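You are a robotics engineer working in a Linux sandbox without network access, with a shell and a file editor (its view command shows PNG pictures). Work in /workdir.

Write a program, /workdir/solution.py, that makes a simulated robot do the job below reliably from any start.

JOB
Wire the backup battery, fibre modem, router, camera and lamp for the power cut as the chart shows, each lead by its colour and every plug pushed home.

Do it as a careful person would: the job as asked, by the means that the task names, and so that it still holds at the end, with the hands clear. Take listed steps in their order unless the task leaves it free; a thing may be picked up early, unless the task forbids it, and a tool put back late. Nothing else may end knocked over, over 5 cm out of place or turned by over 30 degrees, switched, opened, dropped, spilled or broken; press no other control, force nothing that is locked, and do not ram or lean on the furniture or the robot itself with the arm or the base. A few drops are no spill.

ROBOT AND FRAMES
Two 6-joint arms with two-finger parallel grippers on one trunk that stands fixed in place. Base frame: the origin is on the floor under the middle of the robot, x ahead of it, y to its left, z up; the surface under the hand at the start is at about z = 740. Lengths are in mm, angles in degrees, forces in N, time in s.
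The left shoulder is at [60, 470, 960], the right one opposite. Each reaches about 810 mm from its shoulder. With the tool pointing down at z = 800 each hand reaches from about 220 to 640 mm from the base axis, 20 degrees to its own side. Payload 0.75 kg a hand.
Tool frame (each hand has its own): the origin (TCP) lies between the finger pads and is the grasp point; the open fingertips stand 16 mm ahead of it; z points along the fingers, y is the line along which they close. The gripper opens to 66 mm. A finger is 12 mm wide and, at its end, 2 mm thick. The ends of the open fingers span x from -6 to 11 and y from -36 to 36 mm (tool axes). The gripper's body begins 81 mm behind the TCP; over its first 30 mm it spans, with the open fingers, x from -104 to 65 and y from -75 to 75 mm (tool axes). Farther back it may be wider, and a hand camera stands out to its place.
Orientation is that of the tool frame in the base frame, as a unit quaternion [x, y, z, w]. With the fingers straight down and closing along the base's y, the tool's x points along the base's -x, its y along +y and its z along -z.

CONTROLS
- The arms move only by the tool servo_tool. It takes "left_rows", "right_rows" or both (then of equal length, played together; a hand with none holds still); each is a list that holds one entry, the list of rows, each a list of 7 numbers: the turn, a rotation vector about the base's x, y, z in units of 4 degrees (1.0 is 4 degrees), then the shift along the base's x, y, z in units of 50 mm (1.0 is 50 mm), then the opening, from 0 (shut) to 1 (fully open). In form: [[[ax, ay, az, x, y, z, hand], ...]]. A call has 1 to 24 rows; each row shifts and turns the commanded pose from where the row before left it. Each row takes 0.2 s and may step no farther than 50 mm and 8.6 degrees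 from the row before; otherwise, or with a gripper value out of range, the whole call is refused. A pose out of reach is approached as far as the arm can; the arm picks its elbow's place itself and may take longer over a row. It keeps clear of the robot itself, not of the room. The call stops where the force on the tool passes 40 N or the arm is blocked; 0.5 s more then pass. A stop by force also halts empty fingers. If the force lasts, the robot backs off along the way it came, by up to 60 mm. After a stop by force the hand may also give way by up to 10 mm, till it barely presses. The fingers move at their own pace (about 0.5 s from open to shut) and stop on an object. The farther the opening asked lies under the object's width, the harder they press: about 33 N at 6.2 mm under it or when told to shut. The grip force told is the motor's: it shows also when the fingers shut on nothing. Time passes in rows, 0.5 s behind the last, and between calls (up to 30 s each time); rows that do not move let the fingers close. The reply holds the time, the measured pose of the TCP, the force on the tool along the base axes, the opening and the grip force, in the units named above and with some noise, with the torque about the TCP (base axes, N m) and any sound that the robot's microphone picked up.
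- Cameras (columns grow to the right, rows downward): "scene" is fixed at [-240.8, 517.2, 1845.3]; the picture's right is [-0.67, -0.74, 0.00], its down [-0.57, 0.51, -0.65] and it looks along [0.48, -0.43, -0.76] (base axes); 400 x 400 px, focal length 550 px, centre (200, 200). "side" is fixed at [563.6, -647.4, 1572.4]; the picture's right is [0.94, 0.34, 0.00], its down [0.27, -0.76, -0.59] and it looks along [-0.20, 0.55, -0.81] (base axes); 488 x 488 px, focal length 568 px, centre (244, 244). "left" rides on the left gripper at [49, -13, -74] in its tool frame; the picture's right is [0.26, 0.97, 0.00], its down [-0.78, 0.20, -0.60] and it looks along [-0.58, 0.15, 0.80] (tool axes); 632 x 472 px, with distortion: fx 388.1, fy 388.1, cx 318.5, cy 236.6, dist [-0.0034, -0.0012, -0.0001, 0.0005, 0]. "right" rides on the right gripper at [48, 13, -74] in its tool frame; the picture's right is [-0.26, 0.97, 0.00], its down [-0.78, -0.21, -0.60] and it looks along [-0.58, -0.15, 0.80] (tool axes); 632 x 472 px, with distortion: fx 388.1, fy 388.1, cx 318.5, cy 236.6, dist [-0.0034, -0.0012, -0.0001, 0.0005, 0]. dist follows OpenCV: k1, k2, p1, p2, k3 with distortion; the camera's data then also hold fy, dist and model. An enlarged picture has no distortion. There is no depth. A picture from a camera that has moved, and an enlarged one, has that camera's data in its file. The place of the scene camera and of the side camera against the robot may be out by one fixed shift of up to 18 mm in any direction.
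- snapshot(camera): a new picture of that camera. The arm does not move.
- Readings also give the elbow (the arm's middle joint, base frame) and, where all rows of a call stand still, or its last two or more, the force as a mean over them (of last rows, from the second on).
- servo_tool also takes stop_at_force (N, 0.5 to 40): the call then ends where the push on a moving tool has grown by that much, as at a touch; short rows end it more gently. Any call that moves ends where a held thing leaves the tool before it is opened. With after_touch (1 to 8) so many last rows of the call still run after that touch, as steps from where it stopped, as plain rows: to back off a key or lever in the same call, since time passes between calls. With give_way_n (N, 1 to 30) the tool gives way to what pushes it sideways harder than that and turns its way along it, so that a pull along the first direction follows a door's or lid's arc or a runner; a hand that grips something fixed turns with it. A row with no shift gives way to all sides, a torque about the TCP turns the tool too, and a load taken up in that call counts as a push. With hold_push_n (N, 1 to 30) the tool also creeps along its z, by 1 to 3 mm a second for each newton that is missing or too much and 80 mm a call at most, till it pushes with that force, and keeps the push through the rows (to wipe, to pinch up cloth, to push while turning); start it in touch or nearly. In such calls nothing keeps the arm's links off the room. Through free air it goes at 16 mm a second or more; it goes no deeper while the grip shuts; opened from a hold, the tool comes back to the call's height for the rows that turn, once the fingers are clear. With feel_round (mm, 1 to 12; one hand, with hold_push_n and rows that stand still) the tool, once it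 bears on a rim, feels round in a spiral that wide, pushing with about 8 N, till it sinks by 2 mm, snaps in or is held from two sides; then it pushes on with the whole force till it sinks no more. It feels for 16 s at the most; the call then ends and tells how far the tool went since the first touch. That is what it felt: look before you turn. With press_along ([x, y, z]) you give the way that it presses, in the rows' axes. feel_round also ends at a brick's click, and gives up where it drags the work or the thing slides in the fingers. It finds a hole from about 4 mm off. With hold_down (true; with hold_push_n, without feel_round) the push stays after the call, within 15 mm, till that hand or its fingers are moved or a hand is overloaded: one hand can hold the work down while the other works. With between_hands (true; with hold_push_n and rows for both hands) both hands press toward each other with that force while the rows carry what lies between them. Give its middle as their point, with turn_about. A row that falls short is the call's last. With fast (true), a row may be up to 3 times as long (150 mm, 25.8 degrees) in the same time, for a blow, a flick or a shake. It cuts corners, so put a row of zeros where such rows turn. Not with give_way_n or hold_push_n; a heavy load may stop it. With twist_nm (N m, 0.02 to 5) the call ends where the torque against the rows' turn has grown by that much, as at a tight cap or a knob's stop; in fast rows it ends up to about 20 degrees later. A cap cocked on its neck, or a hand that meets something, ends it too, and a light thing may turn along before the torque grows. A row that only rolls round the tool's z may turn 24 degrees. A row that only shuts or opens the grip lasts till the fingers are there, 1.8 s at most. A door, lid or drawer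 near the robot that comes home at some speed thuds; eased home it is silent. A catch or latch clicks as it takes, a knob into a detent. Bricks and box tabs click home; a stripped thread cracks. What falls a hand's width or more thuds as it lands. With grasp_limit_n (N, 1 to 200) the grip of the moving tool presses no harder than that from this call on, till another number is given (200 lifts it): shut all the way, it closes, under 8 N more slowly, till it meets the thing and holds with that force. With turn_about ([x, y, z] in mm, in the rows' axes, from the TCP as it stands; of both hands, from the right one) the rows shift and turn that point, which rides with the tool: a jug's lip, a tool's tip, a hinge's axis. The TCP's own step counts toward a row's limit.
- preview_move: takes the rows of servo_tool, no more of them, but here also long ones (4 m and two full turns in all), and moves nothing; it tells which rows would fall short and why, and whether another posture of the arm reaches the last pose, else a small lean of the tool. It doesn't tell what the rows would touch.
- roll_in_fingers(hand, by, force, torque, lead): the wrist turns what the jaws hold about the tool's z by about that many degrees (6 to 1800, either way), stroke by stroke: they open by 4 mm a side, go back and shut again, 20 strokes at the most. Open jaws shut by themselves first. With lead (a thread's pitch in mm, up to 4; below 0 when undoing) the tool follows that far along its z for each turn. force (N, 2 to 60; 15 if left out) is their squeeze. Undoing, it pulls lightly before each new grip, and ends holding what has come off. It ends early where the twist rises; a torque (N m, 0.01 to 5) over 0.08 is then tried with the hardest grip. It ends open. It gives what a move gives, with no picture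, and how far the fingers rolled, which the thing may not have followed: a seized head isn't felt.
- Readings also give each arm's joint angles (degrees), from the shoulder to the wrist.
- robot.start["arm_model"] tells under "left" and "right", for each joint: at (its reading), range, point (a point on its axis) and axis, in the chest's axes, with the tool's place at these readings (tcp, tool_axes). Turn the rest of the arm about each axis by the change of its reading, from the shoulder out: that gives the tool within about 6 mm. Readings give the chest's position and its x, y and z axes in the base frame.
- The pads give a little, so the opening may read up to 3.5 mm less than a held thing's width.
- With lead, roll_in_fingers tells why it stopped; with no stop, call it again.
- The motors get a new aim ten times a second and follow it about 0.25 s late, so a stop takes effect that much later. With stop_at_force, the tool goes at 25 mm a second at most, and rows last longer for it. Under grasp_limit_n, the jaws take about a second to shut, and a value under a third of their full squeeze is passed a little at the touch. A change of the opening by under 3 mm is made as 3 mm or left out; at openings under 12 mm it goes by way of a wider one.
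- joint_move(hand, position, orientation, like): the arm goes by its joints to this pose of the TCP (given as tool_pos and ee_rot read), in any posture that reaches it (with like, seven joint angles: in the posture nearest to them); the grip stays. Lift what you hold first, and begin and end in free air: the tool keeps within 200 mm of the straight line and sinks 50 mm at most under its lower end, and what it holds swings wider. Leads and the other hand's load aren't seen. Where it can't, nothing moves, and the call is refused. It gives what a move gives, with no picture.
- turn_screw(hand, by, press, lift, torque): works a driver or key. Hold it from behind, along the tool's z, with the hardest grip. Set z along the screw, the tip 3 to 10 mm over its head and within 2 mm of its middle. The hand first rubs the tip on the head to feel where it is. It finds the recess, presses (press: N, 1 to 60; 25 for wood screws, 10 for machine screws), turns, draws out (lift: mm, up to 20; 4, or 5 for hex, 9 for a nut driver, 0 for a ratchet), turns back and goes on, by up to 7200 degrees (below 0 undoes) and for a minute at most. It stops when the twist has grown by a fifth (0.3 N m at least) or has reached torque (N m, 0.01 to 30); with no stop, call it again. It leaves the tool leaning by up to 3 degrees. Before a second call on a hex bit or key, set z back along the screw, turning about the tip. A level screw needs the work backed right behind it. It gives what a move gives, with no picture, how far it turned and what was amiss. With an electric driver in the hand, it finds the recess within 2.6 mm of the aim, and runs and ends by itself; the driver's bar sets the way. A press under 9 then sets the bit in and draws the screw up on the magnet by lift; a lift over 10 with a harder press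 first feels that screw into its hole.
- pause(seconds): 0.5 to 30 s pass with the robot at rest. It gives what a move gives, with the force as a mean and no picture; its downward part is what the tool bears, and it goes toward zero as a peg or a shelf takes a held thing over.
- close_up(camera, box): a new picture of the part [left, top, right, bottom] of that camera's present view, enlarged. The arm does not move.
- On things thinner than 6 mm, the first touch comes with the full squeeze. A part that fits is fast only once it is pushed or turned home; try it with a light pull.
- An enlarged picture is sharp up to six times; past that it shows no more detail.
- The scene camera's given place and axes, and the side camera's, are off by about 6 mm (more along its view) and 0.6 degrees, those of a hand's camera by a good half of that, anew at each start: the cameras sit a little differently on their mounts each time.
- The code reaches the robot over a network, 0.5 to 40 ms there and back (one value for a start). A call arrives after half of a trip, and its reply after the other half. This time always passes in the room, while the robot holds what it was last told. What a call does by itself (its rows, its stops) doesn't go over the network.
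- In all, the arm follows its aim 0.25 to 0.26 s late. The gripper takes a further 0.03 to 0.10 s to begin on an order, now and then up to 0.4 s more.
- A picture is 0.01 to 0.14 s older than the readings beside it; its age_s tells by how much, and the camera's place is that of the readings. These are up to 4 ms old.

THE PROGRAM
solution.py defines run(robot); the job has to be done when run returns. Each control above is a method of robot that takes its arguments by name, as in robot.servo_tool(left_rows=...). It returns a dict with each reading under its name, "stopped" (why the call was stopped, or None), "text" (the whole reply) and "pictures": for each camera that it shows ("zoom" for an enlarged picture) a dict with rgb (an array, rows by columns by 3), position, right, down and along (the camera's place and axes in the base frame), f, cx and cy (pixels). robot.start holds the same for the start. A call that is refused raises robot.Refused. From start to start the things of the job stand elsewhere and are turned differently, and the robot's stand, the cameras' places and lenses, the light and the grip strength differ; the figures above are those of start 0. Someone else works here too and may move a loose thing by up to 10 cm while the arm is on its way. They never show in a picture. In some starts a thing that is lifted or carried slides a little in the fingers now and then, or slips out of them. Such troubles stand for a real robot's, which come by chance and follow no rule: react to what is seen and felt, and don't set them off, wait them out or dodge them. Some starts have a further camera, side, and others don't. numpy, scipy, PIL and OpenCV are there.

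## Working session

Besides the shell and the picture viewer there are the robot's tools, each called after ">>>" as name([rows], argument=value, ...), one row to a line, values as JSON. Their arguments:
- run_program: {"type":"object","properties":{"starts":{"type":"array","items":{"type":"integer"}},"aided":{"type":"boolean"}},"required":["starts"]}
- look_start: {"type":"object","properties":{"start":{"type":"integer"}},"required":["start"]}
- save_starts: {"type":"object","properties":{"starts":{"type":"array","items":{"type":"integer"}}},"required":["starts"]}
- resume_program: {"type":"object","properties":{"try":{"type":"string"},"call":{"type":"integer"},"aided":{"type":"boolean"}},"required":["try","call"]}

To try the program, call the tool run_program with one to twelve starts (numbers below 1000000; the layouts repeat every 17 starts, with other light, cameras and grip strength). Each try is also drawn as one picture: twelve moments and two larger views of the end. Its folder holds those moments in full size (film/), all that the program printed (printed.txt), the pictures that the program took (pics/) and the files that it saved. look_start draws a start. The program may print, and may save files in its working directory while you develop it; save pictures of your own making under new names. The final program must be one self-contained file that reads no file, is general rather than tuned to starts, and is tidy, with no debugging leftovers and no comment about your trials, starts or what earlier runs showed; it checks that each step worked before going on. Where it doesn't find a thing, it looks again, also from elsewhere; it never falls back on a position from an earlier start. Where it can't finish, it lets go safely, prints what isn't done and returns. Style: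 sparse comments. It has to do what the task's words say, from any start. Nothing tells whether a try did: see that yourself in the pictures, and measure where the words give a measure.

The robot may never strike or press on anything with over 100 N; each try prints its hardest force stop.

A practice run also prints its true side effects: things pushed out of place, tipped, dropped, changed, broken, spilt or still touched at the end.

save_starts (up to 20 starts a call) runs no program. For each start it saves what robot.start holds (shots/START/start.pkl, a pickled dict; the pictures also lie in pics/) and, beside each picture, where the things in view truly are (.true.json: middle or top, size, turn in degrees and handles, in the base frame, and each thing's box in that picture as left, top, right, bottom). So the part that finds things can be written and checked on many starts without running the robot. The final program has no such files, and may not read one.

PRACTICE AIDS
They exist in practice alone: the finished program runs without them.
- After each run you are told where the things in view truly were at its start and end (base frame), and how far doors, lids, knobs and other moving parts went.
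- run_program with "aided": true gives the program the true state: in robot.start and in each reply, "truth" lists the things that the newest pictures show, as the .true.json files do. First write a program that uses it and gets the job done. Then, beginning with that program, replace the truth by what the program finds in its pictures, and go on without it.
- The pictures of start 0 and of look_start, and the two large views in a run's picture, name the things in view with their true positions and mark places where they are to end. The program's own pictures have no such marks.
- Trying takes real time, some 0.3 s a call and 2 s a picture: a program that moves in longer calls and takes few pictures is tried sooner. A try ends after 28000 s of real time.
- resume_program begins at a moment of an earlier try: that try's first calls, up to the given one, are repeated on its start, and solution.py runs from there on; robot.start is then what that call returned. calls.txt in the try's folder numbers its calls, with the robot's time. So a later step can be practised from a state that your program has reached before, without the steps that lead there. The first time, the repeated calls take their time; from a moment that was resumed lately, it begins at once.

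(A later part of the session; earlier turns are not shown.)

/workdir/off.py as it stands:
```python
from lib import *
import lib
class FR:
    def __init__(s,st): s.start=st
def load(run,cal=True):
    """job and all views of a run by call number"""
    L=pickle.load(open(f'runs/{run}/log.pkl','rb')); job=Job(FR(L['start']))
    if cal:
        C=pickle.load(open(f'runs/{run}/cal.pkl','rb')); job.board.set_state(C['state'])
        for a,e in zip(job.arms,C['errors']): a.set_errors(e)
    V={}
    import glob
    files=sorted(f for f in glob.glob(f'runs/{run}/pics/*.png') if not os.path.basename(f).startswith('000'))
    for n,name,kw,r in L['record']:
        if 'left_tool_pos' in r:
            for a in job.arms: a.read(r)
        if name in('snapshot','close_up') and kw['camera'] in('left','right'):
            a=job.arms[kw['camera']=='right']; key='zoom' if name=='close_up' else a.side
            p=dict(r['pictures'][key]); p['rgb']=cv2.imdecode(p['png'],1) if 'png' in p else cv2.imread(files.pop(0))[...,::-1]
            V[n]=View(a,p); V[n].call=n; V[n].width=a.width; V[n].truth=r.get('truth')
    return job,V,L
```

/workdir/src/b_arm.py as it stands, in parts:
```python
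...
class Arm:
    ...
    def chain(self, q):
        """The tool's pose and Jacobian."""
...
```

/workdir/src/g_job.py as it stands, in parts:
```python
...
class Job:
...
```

```bash
cd /workdir && cat runs/013_start0/dbg.txt; cat > t15.py <<'E'
from off import *
for run in ('012_start0','012_start1','012_start8'):
    L=pickle.load(open(f'runs/{run}/log.pkl','rb')); job=Job(FR(L['start'])); R={n:r for n,_,_,r in L['record']}
    for a in job.arms:
        X=[];Y=[]
        for l in L['log']:
            if l[0]=='move' and l[2]==a.side and not R[l[1]]['stopped']:
                r=R[l[1]]; T,J=a.chain(l[4]); X.append(l[3]-l[4]); Y.append(-(J[:3].T@r[a.side+'_wrist_force']/1000+J[3:].T@r[a.side+'_moment']))
        X=np.array(X);Y=np.array(Y); K=[np.polyfit(X[:,j],Y[:,j],1) for j in range(6)]
        print(run,a.side,'K',np.array(K)[:,0].round(),'res Nm',np.array([np.std(Y[:,j]-np.polyval(K[j],X[:,j])) for j in range(6)]),'sd dq',np.degrees(X.std(0)))
print([k for k in r if 'force' in k])
E
python3 t15.py
```

```text
[ 30.83  21.16 123.34 -40.8   18.58  69.22]
zero sd [0.13 0.06 0.14 0.01 0.   0.01 0.01 0.04 0.03 0.02 0.01 0.01] 
   y [-0.   -0.   -0.    0.02  0.02  0.01  0.01  0.2   0.09  0.08  0.08  0.08] 
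   z [-0.   -0.    0.09  0.12  0.21  0.21  0.3   0.21  0.31  0.31  0.4   0.43] 
   q3 [ 0.    0.01  0.01  0.    0.01  0.01  0.01 -0.   -0.    0.06  0.06  0.06]
.001 sd [0.06 0.08 0.18 0.03 0.02 0.   0.01 0.04 0.02 0.01 0.02 0.  ] 
   y [ 0.1   0.1   0.1   0.    0.    0.    0.    0.01 -0.09 -0.11 -0.11 -0.11] 
   z [0.52 0.52 0.61 0.7  0.7  0.79 0.79 0.92 0.92 1.01 1.01 1.1 ] 
   q3 [0.06 0.06 0.06 0.07 0.07 0.07 0.07 0.07 0.07 0.09 0.09 0.09]
.1 sd [0.63 0.25 0.15 0.06 0.05 0.08 0.02 0.05 0.11 0.08 0.02 0.01] 
   y [-0.11 -0.21 -0.21 -0.21 -0.2   0.22  0.31  0.31  0.3   0.4   0.32  0.32] 
   z [1.1  1.19 1.19 1.19 1.28 0.79 0.79 0.88 0.99 1.   1.06 1.06] 
   q3 [ 0.09  0.1   0.1   0.1   0.1   0.12  0.12  0.12 -0.1  -0.11  0.02  0.02]
1 sd [0.29 0.14 0.3  0.06 0.07 0.07 0.01 0.03 0.04 0.18 0.05 0.09] 
   y [ 0.3   0.3   0.3   0.22  0.12  0.03 -0.08  0.01 -0.08  0.21  0.2   0.3 ] 
   z [1.09 1.2  1.18 1.28 1.29 1.21 1.3  1.51 1.61 1.86 1.95 1.95] 
   q3 [ 0.19  0.19  0.18  0.23  0.38  0.38  0.39  0.11  0.21 -0.13 -0.12 -0.13]
1 stop sd [0.14 0.05 0.14 0.05 0.07 0.09 0.01 0.02 0.02 0.2  0.03 0.13] 
   y [ 0.08  0.12  0.02  0.11  0.11  0.18  0.1   0.02  0.02  0.1  -0.   -0.  ] 
   z [1.88 1.91 2.   2.08 2.09 2.29 2.28 2.16 2.16 2.28 2.28 2.29] 
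   q3 [ 0.29  0.22  0.22  0.03  0.12 -0.38 -0.29 -0.07 -0.07 -0.19 -0.13 -0.13]
.1x8 sd [0.23 0.14 0.12 0.08 0.06 0.12 0.02 0.02 0.03 0.18 0.03 0.17] 
   y [ 0.18  0.38  0.3   0.3   0.2   0.22  0.12  0.11 -0.08  0.11 -0.08  0.01] 
   z [2.7  2.57 2.58 2.67 2.67 2.79 2.7  2.98 2.78 2.99 2.8  2.7 ] 
   q3 [-0.9  -1.18 -1.03 -1.08 -1.02 -1.08 -1.02 -1.43 -0.99 -1.42 -0.9  -0.68]
5 sd [0.55 0.32 0.37 0.07 0.1  0.08 0.02 0.03 0.07 0.24 0.07 0.28] 
   y [-1.38  0.11 -1.   -0.18 -1.39  0.5  -0.91 -0.51 -1.7  -0.54 -1.09 -0.19] 
   z [4.28 3.77 4.39 3.97 4.67 3.08 4.27 4.18 5.29 4.21 4.29 3.8 ] 
   q3 [ 0.21 -0.87  0.2  -0.37  0.35 -0.51 -0.07 -0.9   0.11 -0.76 -0.3  -1.17]
1 nozero sd [0.34 0.1  0.17 0.05 0.06 0.1  0.02 0.01 0.03 0.16 0.02 0.1 ] 
   y [-0.28 -0.28 -0.35 -0.17 -0.19 -0.28 -0.4  -0.39 -0.48 -0.48 -0.48 -0.4 ] 
   z [3.72 3.72 3.3  3.43 3.39 3.39 3.3  3.32 3.19 3.19 3.23 3.31] 
   q3 [-0.98 -0.98 -0.54 -1.14 -0.99 -0.98 -0.98 -0.89 -0.66 -0.66 -0.69 -0.89]
012_start0 left K [ 70.  46. 156.  18.  55.  -0.] res Nm [0.53 1.05 1.89 0.5  1.29 0.09] sd dq [1.37 0.67 1.07 1.16 0.69 0.91]
012_start0 right K [ 70.   3.  99.  22. -17.   1.] res Nm [0.72 0.93 2.16 0.66 1.44 0.08] sd dq [1.76 0.87 1.15 1.24 0.93 1.1 ]
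012_start1 left K [ 62.  33. 150.  13.  -8.   0.] res Nm [0.58 1.05 1.73 0.49 1.48 0.09] sd dq [1.11 0.69 0.9  1.01 0.75 0.9 ]
012_start1 right K [62. 17. 39. 11. -9. -0.] res Nm [0.73 0.86 2.39 0.56 1.57 0.07] sd dq [1.41 0.97 1.67 1.26 1.45 1.24]
012_start8 left K [ 67.  20. 169.  16.  -5.  -0.] res Nm [0.57 1.18 1.69 0.58 1.67 0.08] sd dq [1.53 0.62 1.05 1.3  0.76 1.12]
012_start8 right K [ 66.  26.  97.  10. -33.  -0.] res Nm [0.65 0.85 1.65 0.58 1.4  0.07] sd dq [1.39 0.7  1.05 1.09 0.84 1.05]
['left_wrist_force', 'left_grasp_force', 'right_wrist_force', 'right_grasp_force']
```

```bash
cd /workdir && ls && wc -l src/*.py && cat src/a_base.py src/b_arm.py
```

```text
an1.py
an2.py
an3.py
ba.py
ba2.py
board1.pkl
board1.py
board2.py
build.py
cal1.py
cal_s0.pkl
dbg.py
exp
fv.py
gauge.pkl
gv.py
kin.py
lib.py
m.py
mkcal.py
montage.py
montage2.py
off.py
ov.py
pics
pv.py
runs
shots
sight.pkl
sm.py
solution.py
src
start0
t1.py
t10.py
t11.py
t12.py
t13.py
t14.py
t15.py
t2.py
t3.py
t4.py
t5.py
t6.py
t7.py
t8.py
t9.py
tr.py
v
  118 src/a_base.py
  249 src/b_arm.py
  146 src/c_board.py
   57 src/d_space.py
  184 src/e_table.py
  185 src/f_plan.py
  231 src/g_job.py
 1170 total
"""Wires the backup battery, fibre modem, router, camera and lamp as the chart shows.

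Lengths are in mm. Board frame: the origin is on the table under the middle of the
devices' front faces, x leads into the sockets, y runs left along the board, z is up.
"""
import itertools
from collections import namedtuple

import cv2
import numpy as np
from scipy.optimize import least_squares, minimize
from scipy.spatial.transform import Rotation

UP = np.array([0., 0., 1.])
NOMINAL_TABLE = 740.
SOCKET_HEIGHT = 40.

# y of the middle, width, depth, height, and the grey of the case and of its lettering
Device = namedtuple('Device', 'y width depth height shade ink')
DEVICES = {
    'FIBRE': Device(318, 100, 80, 68, .95, 0),
    'ROUTER': Device(158, 155, 100, 68, .12, 1),
    'BACKUP': Device(-42, 195, 105, 91, .55, 1),
    'CAMERA': Device(-217, 94, 75, 68, .95, 0),
    'LAMP': Device(-335, 70, 70, 68, .75, 0),
}
Socket = namedtuple('Socket', 'device label y kind colour')
SOCKETS = [
    Socket('FIBRE', 'LAN', 23, 'network', 'yellow'),
    Socket('FIBRE', '9V', -23, 'barrel', 'red'),
    Socket('ROUTER', 'WAN', 46, 'network', 'yellow'),
    Socket('ROUTER', '12V', 0, 'barrel', 'black'),
    Socket('ROUTER', 'LAN', -46, 'network', 'blue'),
    Socket('BACKUP', '9V', 69, 'barrel', 'red'),
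    Socket('BACKUP', '12V', 23, 'barrel', 'black'),
    Socket('BACKUP', 'USB A', -23, 'usb-a', 'white'),
    Socket('BACKUP', 'USB B', -69, 'usb-a', 'green'),
    Socket('CAMERA', 'LAN', 23, 'network', 'blue'),
    Socket('CAMERA', '5V', -23, 'usb-c', 'white'),
    Socket('LAMP', '5V', 0, 'usb-c', 'green'),
]
# body and metal tip as length, width, height; the socket's mouth as width, height
Kind = namedtuple('Kind', 'body tip mouth round')
KINDS = {
    'network': Kind((23, 14, 12), (14, 11.7, 8), (12.7, 9), False),
    'barrel': Kind((24, 12, 12), (10, 5.5, 5.5), (6.5, 6.5), True),
    'usb-a': Kind((23, 17, 10), (10, 12, 4.5), (13, 5.5), False),
    'usb-c': Kind((21, 13, 9), (7, 8.3, 2.6), (9.3, 3.6), False),
}
LEAD_LENGTHS = {'yellow': 326, 'red': 457, 'black': 367, 'blue': 496, 'white': 361, 'green': 413}


class Trouble(Exception):
    """A step did not work."""


def turn(vector):
    return Rotation.from_rotvec(vector).as_matrix()


def turn_between(start, end):
    return Rotation.from_matrix(end @ start.T).as_rotvec()


def turn_about(axis, angle):
    x, y, z = axis
    cross = np.array([[0, -z, y], [z, 0, -x], [-y, x, 0]])
    return np.eye(3) + np.sin(angle) * cross + (1 - np.cos(angle)) * cross @ cross


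def angle_about(axis, a, b):
    return np.arctan2(np.linalg.det([axis, a, b]), a @ b - (axis @ a) * (axis @ b))


def heading(yaw, pitch=0., roll=0.):
    """Axes whose x points toward yaw, raised by pitch, and rolled about the level line (degrees)."""
    yaw, pitch, roll = np.radians([yaw, pitch, roll])
    return turn_about(UP, yaw) @ turn_about((1, 0, 0), roll) @ turn_about((0, 1, 0), -pitch)


def hand_axes(yaw, pitch, roll=0.):
    """Fingers down, then raised toward yaw by pitch; the camera looks toward yaw."""
    return heading(yaw, pitch, roll) * [-1, 1, -1]


def unit(vector):
    return np.asarray(vector) / np.linalg.norm(vector)


class Pose:
    def __init__(self, p, R):
        self.p, self.R = np.asarray(p, float), R

    def __matmul__(self, other):
        return Pose(self(other.p), self.R @ other.R)

    def __call__(self, points):
        return np.asarray(points) @ self.R.T + self.p

    def local(self, points):
        return (np.asarray(points) - self.p) @ self.R

    def inverse(self):
        return Pose(-self.p @ self.R, self.R.T)

    def shifted(self, step):
        return Pose(self.p + step, self.R)

    def varied(self, change):
        """Shifted along and turned about its own axes (mm, degrees)."""
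        return self @ Pose(change[:3], turn(np.radians(change[3:])))

    def toward(self, other, share):
        return Pose(self.p + share * (other.p - self.p), turn(share * turn_between(self.R, other.R)) @ self.R)

    @property
    def yaw(self):
        return np.degrees(np.arctan2(self.R[1, 0], self.R[0, 0]))


JOINTS = [0, 1, 3, 4, 5, 6]
FRICTION = np.radians([.25, .55, .4, .15, .08, .3])
STIFFNESS = np.array([64., 280, 260, 45, 120, 10])
FULL_OPENING = 66.
# how large the errors tend to be: joint offsets, joint flex under weight, the camera's shift and turn, the shoulder's shift
ARM_ERRORS = np.r_[[3.] * 6, [.001, .3, .3, .5, .5, .001], [6.] * 3, [.4] * 3, [1.5] * 3]


class Arm:
    """One arm, commanded in joint space so that offsets, sag and friction can be made up for."""

    def __init__(self, robot, side):
        self.robot, self.side = robot, side
        self.sign = 1 if side == 'left' else -1
        start = robot.start
        model, chest = start['arm_model'][side], np.array(start['chest position'])
        self.zero = np.radians(model['at'])[JOINTS]
        self.limits = np.radians(model['range'])[JOINTS]
        self.points = np.array(model['point'])[JOINTS] + chest
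        self.axes = np.array([unit(model['axis'][j]) for j in JOINTS])
        self.tool_zero = Pose(model['tcp'] + chest, Rotation.from_matrix(np.array(model['tool_axes']).T).as_matrix())
        self.read(start)
        picture = start['pictures'][side]
        axes = Rotation.from_matrix(np.transpose([picture[name] for name in ('right', 'down', 'along')])).as_matrix()
        self.rated_mount = self.chain(self.q)[0].inverse() @ Pose(picture['position'], axes)
        self.lens, self.picture_size = lens_of(picture), np.array(picture['rgb'].shape[1::-1])
        self.set_errors(np.zeros(len(ARM_ERRORS)))
        self.command, self.sag, self.opening = self.q.copy(), np.zeros(6), min(self.width, FULL_OPENING)
        self.load = np.zeros((0, 3))

    def set_errors(self, errors):
        self.errors, self.offset, self.flex = errors, np.radians(errors[:6]), np.radians(errors[6:12]) / 300
        self.mount, self.shoulder_shift = self.rated_mount.varied(errors[12:18]), errors[18:]

    def chain(self, q):
        """The tool's pose and Jacobian."""
        R, t, axes, points = np.eye(3), np.zeros(3), [], []
        for axis, point, angle in zip(self.axes, self.points, q - self.zero):
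            axes.append(R @ axis)
            points.append(R @ point + t)
            R = R @ turn_about(axis, angle)
            t = points[-1] - R @ point
        tool = Pose(t, R) @ self.tool_zero
        return tool, np.vstack([np.cross(axes, tool.p - points).T, np.transpose(axes)])

    def solve(self, pose):
        """Joint readings that put the tool at a pose, with the wrist bent the usual way; None if out of reach."""
        a, (shoulder, elbow, wrist) = self.axes, self.points[[1, 2, 4]]
        reach = pose(self.tool_zero.local(wrist)) - shoulder - self.shoulder_shift
        upper, fore, fingers = shoulder - elbow, wrist - elbow, self.tool_zero.R[:, 2]
        cosine = (upper @ upper + fore @ fore - reach @ reach) / (2 * np.linalg.norm(upper) * np.linalg.norm(fore))
        if abs(cosine) > .995:
            return None
        bend, along = angle_about(a[2], upper, fore), a[3] * np.sign(a[3] @ fore)
        t0 = angle_about(a[0], wrist - shoulder, reach)
        t2 = np.sign(bend) * np.arccos(cosine) - bend
        t1 = angle_about(a[1], turn_about(a[2], t2) @ fore - upper, turn_about(a[0], -t0) @ reach)
        rest = (turn_about(a[0], t0) @ turn_about(a[1], t1) @ turn_about(a[2], t2)).T @ pose.R @ self.tool_zero.R.T
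        tilt = angle_about(a[4], along, fingers)
        t4 = np.sign(tilt) * np.arccos(np.clip(along @ rest @ fingers, -1, 1)) - tilt
        t3 = angle_about(a[3], turn_about(a[4], t4) @ fingers, rest @ fingers)
        t5 = angle_about(a[5], a[4], (turn_about(a[3], t3) @ turn_about(a[4], t4)).T @ rest @ a[4])
        return (self.zero + [t0, t1, t2, t3, t4, t5] - self.offset + np.pi) % (2 * np.pi) - np.pi

    def slack(self, pose):
        """How many degrees a pose keeps from the joints' limits and from a straight elbow or wrist."""
        q = self.solve(pose)
        if q is None:
            return -90.
        room = np.degrees(np.minimum(q - self.limits[:, 0], self.limits[:, 1] - q))
        q = np.degrees(q)
        return min(room.min() - 2, 146 - q[2], q[2] - 20, q[4] - 6, 150 - abs(q[3]))

    def read(self, reply):
        q = np.radians(reply[self.side + '_joint angles'])[JOINTS]
        tool, jacobian = self.chain(q)
        told = Rotation.from_quat(reply[self.side + '_ee_rot']).as_matrix()
        weight = np.repeat([1 / .08, 1 / .0007], 3)
        miss = np.r_[reply[self.side + '_tool_pos'] - tool.p, turn_between(tool.R, told)] * weight
        self.q = q + np.linalg.lstsq(np.vstack([jacobian * weight[:, None], np.eye(6) / .001]), np.r_[miss, np.zeros(6)])[0]
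        self.force = np.array(reply.get(self.side + '_mean force', reply[self.side + '_wrist_force']))
        self.width = reply[self.side + '_gripper_width']

    def tool(self, q=None, levers=None):
        """Where the tool truly is at these joint readings."""
        q = self.q if q is None else q
        levers = self.chain(q)[1][2] if levers is None else levers
        return self.chain(q + self.offset + self.flex * levers)[0].shifted(self.shoulder_shift)

    def joints_for(self, pose):
        q = self.solve(pose)
        if q is None:
            raise Trouble('a pose is out of reach')
        tool, jacobian = self.tool(q), self.chain(q + self.offset)[1]
        return q + np.linalg.lstsq(jacobian, np.r_[pose.p - tool.p, turn_between(tool.R, pose.R)], rcond=1e-5)[0]

    def between(self, start, end, step):
        """Joint angles after start up to end, in steps that fit a row."""
        a, b = self.chain(start)[0], self.chain(end)[0]
        count = int(1 + max(np.linalg.norm(b.p - a.p) / step, np.degrees(np.abs(end - start).sum()) / 16,
                            np.degrees(np.linalg.norm(turn_between(a.R, b.R))) / 6.5))
        return [start + (end - start) * k / count for k in range(1, count + 1)]

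    def route(self, poses, step=35., q=None):
        """A joint path along straight lines through the poses; awkward stretches are bridged by the joints."""
        path = [self.q if q is None else q]
        start = self.tool(path[0])
        for pose in poses:
            count = int(1 + max(np.linalg.norm(pose.p - start.p) / step, np.linalg.norm(turn_between(start.R, pose.R)) / .11))
            on_the_way = [start.toward(pose, k / count) for k in range(1, count)]
            for stop in [stop for stop in on_the_way if self.slack(stop) > 0] + [pose]:
                path += self.between(path[-1], self.joints_for(stop), step * 1.2)
            start = pose
        return path

    def send(self, commands, **options):
        """Plays joint commands as rows. Returns the reply; raises Trouble if the arm was held up."""
        commands = [q for a, b in zip([self.command] + commands, commands) for q in self.between(a, b, 45)]
        for first in range(0, len(commands), 24):
            batch = commands[first:first + 24]
            poses = [self.chain(q)[0] for q in [self.command] + batch]
            rows = np.array([[*np.degrees(turn_between(a.R, b.R)) / 4, *(b.p - a.p) / 50, self.opening / FULL_OPENING]
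                             for a, b in zip(poses, poses[1:])])
            reply = self.robot.servo_tool(**{self.side + '_rows': [rows.round(9).tolist()]}, **options)
            self.read(reply)
            self.command = batch[-1]
            note(self, reply)  #D
            if reply['stopped'] or 'out of reach' in reply['text']:
                self.command, self.sag = self.q.copy(), np.zeros(6)
                raise Trouble(f'the {self.side} arm was held up: {reply["stopped"] or "out of reach"}')
        return reply

    def move(self, *poses, step=35.):
        self.follow(self.route(poses, step))

    def follow(self, path):
        """Leads each joint by its friction the way it turns, and learns how far it sags."""
        lead, commands = self.command - self.q - self.sag, []
        for before, q in zip(path, path[1:]):
            way = np.sign(q - before) * (np.abs(q - before) > FRICTION * .05)
            lead = np.where(way, way * FRICTION, lead)
            commands.append(q + self.sag + lead)
        if len(commands) == 1:
            commands.insert(0, (self.command + commands[0]) / 2)
        self.send(commands + commands[-1:])
        moved = (self.q - path[0]) * np.sign(lead) > np.radians([.05, .05, .05, .15, .15, .2])
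        self.sag = np.where(moved | (np.abs(self.q - path[0]) > .02), self.command - self.q - lead, self.sag)

    def settle(self, pose, tolerance, point=(0, 0, 0), weights=(1, 1, 1), tries=6):
        """Nudges until a point on the tool is in its place. Returns what is left of the error."""
        for attempt in range(tries + 1):
            tool = self.tool()
            error = np.linalg.norm((tool(point) - pose(point)) * weights)
            if attempt == tries or (error < tolerance and np.linalg.norm(turn_between(tool.R, pose.R)) < .015):
                return error
            self.move(pose)

    def lean(self, pose, direction, force, point):
        """Aims at a pose and presses along a direction through a point on the tool, without being bent off it."""
        q = self.joints_for(pose)
        tool, jacobian = self.chain(q + self.offset)
        torque = jacobian.T @ np.r_[direction, np.cross(tool.R @ point, direction)] * force / 1000
        rates = np.linalg.lstsq(jacobian, np.r_[direction, 0, 0, 0], rcond=1e-4)[0]
        command = q + self.sag + FRICTION * np.tanh(rates / 3e-4) + torque / STIFFNESS
        return self.send([(self.command + command) / 2, command, command, command])

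    def grip(self, opening):
        self.opening = min(opening, FULL_OPENING)
        self.send([self.command] * 3)

    def look(self):
        return View(self, self.robot.snapshot(camera=self.side)['pictures'][self.side])

    def zoom(self, points):
        """An enlarged picture that holds the points."""
        size = self.picture_size
        pixels = project(self.lens, (self.tool() @ self.mount).local(points))
        share = np.clip((np.ptp(pixels, axis=0) / size).max(), 1 / 6, 1)
        corner = np.clip((pixels.min(0) + pixels.max(0) - share * size) / 2, 0, (1 - share) * size)
        box = np.r_[corner, corner + share * size].round(1).tolist()
        return View(self, self.robot.close_up(camera=self.side, box=box)['pictures']['zoom'])

    def aim(self, target, distance, axes, row=0.):
        """The tool pose from which the camera sees the target; row is its angle above the picture's middle."""
        ray = self.mount.R @ unit([0, np.tan(np.radians(row)), 1])
        return Pose(target - axes @ (self.mount.p + ray * distance), axes)


FINGER_OUTLINE = np.array([(-1.3, 0, 15.6), (8.4, 0, 15.6), (-1.3, 1.4, 15.6), (8.4, 1.4, 15.6), (-27, 6.5, -58), (-27, 20, -58),
                           (23, 2.5, -58), (23, 34.5, -58), (0, 30, -72)])
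Lens = namedtuple('Lens', 'focal centre dist')


def lens_of(picture):
    return Lens(np.array([picture['f'], picture.get('fy', picture['f'])]),
                np.array([picture['cx'], picture['cy']]) - .5, np.array(picture.get('dist', np.zeros(5))))


def project(lens, points):
    k1, k2, p1, p2, k3 = lens.dist
    depth = np.maximum(points[..., 2], 1)
    x, y = points[..., 0] / depth, points[..., 1] / depth
    r2 = np.minimum(x * x + y * y, 3)
    gain = 1 + r2 * (k1 + r2 * (k2 + r2 * k3))
    bent = np.stack([x * gain + 2 * p1 * x * y + p2 * (r2 + 2 * x * x), y * gain + 2 * p2 * x * y + p1 * (r2 + 2 * y * y)], -1)
    return bent * lens.focal + lens.centre


def like_wood(rgb):
    red, green, blue = np.moveaxis(rgb + 8., -1, 0)
    return (red > 1.3 * green) & (red < 2.3 * green) & (green > 1.25 * blue)


class View:
    """A hand camera's picture with the joint readings that it was taken at."""

    def __init__(self, arm, picture):
        self.arm, self.q, self.rgb = arm, arm.q.copy(), np.ascontiguousarray(picture['rgb'])
        self.lens, self.width, self.levers = lens_of(picture), arm.width, arm.chain(self.q)[1][2]
        self.grey = cv2.cvtColor(self.rgb, cv2.COLOR_RGB2GRAY).astype(np.float32)
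        self.wood = np.median(np.r_[self.rgb[like_wood(self.rgb), 0], 80.])
        self.call = getattr(arm.robot, 'calls', 0)  #D
        self.update()

    def update(self):
        self.tool = self.arm.tool(self.q, self.levers)
        self.camera = self.tool @ self.arm.mount

    def pixels(self, points):
        return project(self.lens, self.camera.local(points))

    def sample(self, image, points, outside=0):
        where = self.pixels(points).astype(np.float32)
        return cv2.remap(image, where, None, cv2.INTER_LINEAR, borderValue=outside)

    def scale(self, point, direction):
        """Pixels per mm along a direction."""
        return np.linalg.norm(self.pixels(point + direction) - self.pixels(point))

    def finger_mask(self, margin, sides=(1, -1)):
        """The pixels that the fingers cover, with a margin in mm; side 1 is the finger next to the camera."""
        mask = np.zeros(self.grey.shape, np.uint8)
        for side in sides:
            finger = (FINGER_OUTLINE[:, None] + corners((-margin, margin) * 3) + [0, self.width / 2, 0]).reshape(-1, 3)
            pixels = project(self.lens._replace(dist=np.zeros(5)), self.arm.mount.local(finger * [1, -side * self.arm.sign, 1]))
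            cv2.fillConvexPoly(mask, cv2.convexHull(pixels.round().astype(np.int32)), 1)
        return mask
```

```bash
cd /workdir && cat src/c_board.py src/d_space.py
```

```text
LABEL_WIDTHS = {'LAN': 32.5, 'WAN': 37, '9V': 19, '12V': 28.5, '5V': 19, 'USB A': 36.5, 'USB B': 36.5}


def face_grid(face, left, right, top, bottom, scale):
    """Points on an upright plane, as the pixels of a picture seen from the front."""
    y, z = np.meshgrid(np.arange(left, right - 1e-6, -1 / scale), np.arange(top, bottom - 1e-6, -1 / scale))
    return face(np.stack([0 * y, y, z], -1))


def draw_socket(socket, scale, half_width, top, bottom):
    """What a socket and its label look like from the front."""
    device, kind, fine = DEVICES[socket.device], KINDS[socket.kind], 4
    grid = face_grid(Pose(np.zeros(3), np.eye(3)), half_width + 1, -half_width - 1, top + 1, bottom - 1, scale * fine)
    y, z = grid[..., 1], grid[..., 2]
    width, height = kind.mouth
    edge = np.hypot(y, z) - width / 2 if kind.round else np.maximum(abs(y) - width / 2, abs(z) - height / 2)
    image = np.select([edge < 0, edge < .8], [0, .9], device.shade)
    text = np.zeros((120, 500), np.uint8)
    cv2.putText(text, socket.label, (20, 100), cv2.FONT_HERSHEY_SIMPLEX, 3, 1, 12)
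    left, upper, columns, rows = cv2.boundingRect(text)
    column = left + columns * (.5 - y / LABEL_WIDTHS[socket.label])
    row = upper + rows * (.5 - (z - 17.5) / (8.8 if 'USB' in socket.label else 11.5))
    image[cv2.remap(text, column.astype(np.float32), row.astype(np.float32), cv2.INTER_NEAREST) > 0] = device.ink
    border = int(scale * fine)
    return cv2.GaussianBlur(image.astype(np.float32), (0, 0), fine * .4)[border:-border:fine, border:-border:fine]


def best_match(image, template):
    """The best correlation and its (column, row) to a fraction of a pixel."""
    scores = cv2.matchTemplate(image, template, cv2.TM_CCOEFF_NORMED)
    _, best, _, (column, row) = cv2.minMaxLoc(scores)
    if not (0 < column < scores.shape[1] - 1 and 0 < row < scores.shape[0] - 1):
        return 0., np.zeros(2)
    lines = scores[row, column - 1:column + 2], scores[row - 1:row + 2, column]
    return best, np.array([column, row]) + [(a - c) / (2 * min(a + c - 2 * b, -1e-9)) for a, b, c in lines]


def match_socket(view, socket, face, margin):
    """Where a socket that is expected at the origin of face appears on that plane, or None."""
    width, height = KINDS[socket.kind].mouth
    blur = [.7 / max(view.scale(face.p, face.R[:, k]), .01) for k in (1, 2)]
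    if max(blur) > 1.6:
        return None
    with_label, mouth_alone = (20, 26, -8), (round(width / 2) + 3, round(height / 2) + 3, -round(height / 2) - 3)
    for box, reach, needed in [(with_label, margin, .62)] * (margin > 3) + [(mouth_alone, min(margin, 3), .8)]:
        half, top, bottom = box
        template = cv2.GaussianBlur(draw_socket(socket, 4, *box), (0, 0), 4 * blur[0], sigmaY=4 * blur[1])
        image = view.sample(view.grey, face_grid(face, half + reach, -half - reach, top + reach, bottom - reach, 4))
        score, place = best_match(image, template)
        if score < needed:
            return None
        face = face.shifted(face.R @ [0, *(reach - place / 4)])
    return face.p


def search_devices(view):
    """Tries distances and slants for the router's and the battery's faces. Returns score, name and pose."""
    templates = {name: cv2.GaussianBlur(np.hstack([draw_socket(socket, 1, 23, 26, -8)[:, :-1] for socket in SOCKETS
                                                   if socket.device == name]), (0, 0), .8) for name in ('ROUTER', 'BACKUP')}
    best, eye = (0, None, None), view.camera.p
    grain = np.random.default_rng(0).normal(0, 2, (121, 601)).astype(np.float32)
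    for distance, yaw, roll in itertools.product(130 * 1.06 ** np.arange(20), (-9, 0, 9), (-8, -4, 0, 4, 8)):
        face = Pose([eye[0] + distance, eye[1], NOMINAL_TABLE + SOCKET_HEIGHT], heading(yaw, 0, roll))
        image = view.sample(view.grey, face_grid(face, 300, -300, 70, -50, 1)) + grain
        for name, template in templates.items():
            score, (column, row) = best_match(image, template)
            if score > best[0]:
                best = score, name, Pose(face([0, 300 - column - template.shape[1] / 2, 70 - row - 26]), face.R)
    return best


class Board:
    """The board's pose, found together with the errors of the arms from many sightings of its sockets."""

    def __init__(self, arms):
        self.arms, self.sightings, self.filled = arms, [], set()
        self.pose, self.state = None, np.zeros(5 + len(DEVICES))

    def set_state(self, state):
        """x, y, z, yaw and roll of the board, then each device's shift along it."""
        self.state = state
        self.pose = Pose(state[:3], heading(state[3], 0, state[4]))

    def mouth(self, socket):
        y = DEVICES[socket.device].y + self.state[5 + list(DEVICES).index(socket.device)] + socket.y
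        return Pose(self.pose([0, y, SOCKET_HEIGHT]), self.pose.R)

    def find(self, view):
        """Searches a picture for the router or the backup battery, with no knowledge of where they are."""
        score, name, face = search_devices(view)
        print('find', view.arm.side, name, score, face and face.p, face and face.yaw)  #D
        if score < .5:
            return False
        places = {socket: match_socket(view, socket, face.shifted(face.R[:, 1] * socket.y), 6)
                  for socket in SOCKETS if socket.device == name}
        found = [(view, socket, view.pixels(place)) for socket, place in places.items() if place is not None]
        if len(found) < 3:
            return False
        if self.pose is None:
            self.set_state(np.r_[face([0, -DEVICES[name].y, -SOCKET_HEIGHT]), face.yaw, np.zeros(1 + len(DEVICES))])
        self.sightings += found
        self.adjust()
        return True

    def observe(self, view, margin, sockets=SOCKETS):
        """Adds the sockets that a picture shows near where they are expected. Returns their number."""
        known = {socket for seen, socket, _ in self.sightings if seen is view}
        count = len(known)
        for socket in sockets:
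            mouth = self.mouth(socket)
            inside = view.sample(np.ones_like(view.grey), mouth.p[None, None])[0, 0] > .9
            place = match_socket(view, socket, mouth, margin) if inside and socket not in known else None
            if place is not None:
                self.sightings.append((view, socket, view.pixels(place)))
                count += 1
        return count

    def adjust(self):
        views = list({id(view): view for view, _, _ in self.sightings}.values())
        groups = [[(SOCKETS.index(socket), pixel) for seen, socket, pixel in self.sightings if seen is view] for view in views]
        groups = [(np.array([index for index, _ in group]), np.array([pixel for _, pixel in group])) for group in groups]
        count = len(ARM_ERRORS)
        spread = np.r_[ARM_ERRORS, ARM_ERRORS, [1e4, 1e4, 3, 1e4, .15], [1.] * len(DEVICES)]
        usual = np.zeros(len(spread))
        usual[2 * count + 2] = NOMINAL_TABLE

        def apply(x):
            for k, arm in enumerate(self.arms):
                arm.set_errors(x[count * k:count * (k + 1)])
            self.set_state(x[2 * count:])
            for view in views:
                view.update()

        def misses(x):
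            apply(x)
            mouths = np.array([self.mouth(socket).p for socket in SOCKETS])
            errors = np.vstack([(view.pixels(mouths[index]) - pixels) * view.arm.lens.focal / view.lens.focal / .5
                                for view, (index, pixels) in zip(views, groups)])
            softened = errors / (1 + (errors ** 2).sum(1, keepdims=True) / 9) ** .25
            return np.r_[softened.ravel(), (x - usual) / spread]

        fit = least_squares(misses, np.concatenate([arm.errors for arm in self.arms] + [self.state]), method='lm', xtol=1e-4, ftol=1e-3)
        apply(fit.x)
        self.fit = fit  #D


def device_boxes():
    boxes = [(0, device.depth, device.y - device.width / 2, device.y + device.width / 2, 0, device.height)
             for device in DEVICES.values()]
    router, camera, lamp = (DEVICES[name].y for name in ('ROUTER', 'CAMERA', 'LAMP'))
    return boxes + [(0, 115, -383, 383, 0, 26), (80, 100, router - 75, router + 75, 0, 130),
                    (16, 74, camera - 21, camera + 21, 0, 124), (17, 65, lamp - 23, lamp + 23, 145, 177),
                    (45, 65, lamp - 6, lamp + 6, 0, 160)]


# the devices, the chart behind them and the neighbouring work place, as x, y and z ranges in the board frame
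FIXED_BOXES = device_boxes() + [(120, 400, -300, 400, 0, 330), (-300, 400, -900, -490, 0, 260)]
ROBOT_BODY = (-400, 168, -700, 700, 0, 905)


def corners(box):
    return np.array(list(itertools.product(box[0:2], box[2:4], box[4:6])), float)


def wire_frame(vertices):
    """Points along the edges and across the faces of a body with eight corners."""
    steps = np.array([s for s in itertools.product(*[np.linspace(0, 1, 6)] * 3) if 0 in s or 1 in s])
    weights = np.array([np.prod(np.where(corner, steps, 1 - steps), 1) for corner in itertools.product((0, 1), repeat=3)])
    return weights.T @ np.asarray(vertices, float)


HAND_BODY = np.vstack([
    wire_frame(corners((-24, 24, -77, 77, -96, -69))), wire_frame(corners((38, 64, -25, 25, -93, -68))),
    wire_frame(corners((-38, 24, -26, 26, -225, -96))),
    wire_frame([(x, y, z) for (x, z) in ((-106, -98), (-116, -119), (-45, -117), (-70, -138)) for y in (-26, 26)])])
FINGER = np.vstack([wire_frame([(x, y, z) for z, xs, ys in pair for x in xs for y in ys]) for pair in (
    ((16, (-4, 6), (0, 2.5)), (-42, (-31, 33), (3, 24))), ((-42, (-31, 33), (3, 24)), (-69, (-22, 22), (4, 26))))])


def hand_points(opening):
    finger = FINGER + [0, opening / 2, 0]
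    return np.vstack([HAND_BODY, finger, finger * [1, -1, 1]])


def distance_to_boxes(points, boxes):
    boxes = np.asarray(boxes, float)
    roughly = np.maximum(boxes[:, 0::2] - points.max(0), points.min(0) - boxes[:, 1::2]).max(1)
    if roughly.min() > 40:
        return 40
    boxes = boxes[roughly <= 40]
    gaps = np.maximum(boxes[:, 0::2] - points[:, None], points[:, None] - boxes[:, 1::2])
    return min(40, (np.linalg.norm(np.maximum(gaps, 0), axis=2) + np.minimum(gaps.max(2), 0)).min())


def clearance(board, tool, opening, load=np.zeros((0, 3))):
    """How far a hand keeps from the devices, the plugs in them and the robot's own body."""
    boxes, points = list(FIXED_BOXES), tool(np.vstack([hand_points(opening), load]))
    for socket in board.filled:
        y = DEVICES[socket.device].y + socket.y
        boxes.append((-38, 0, y - 9, y + 9, SOCKET_HEIGHT - 7, SOCKET_HEIGHT + 6))
    return min(distance_to_boxes(board.pose.local(points), boxes), distance_to_boxes(points, [ROBOT_BODY]))
```

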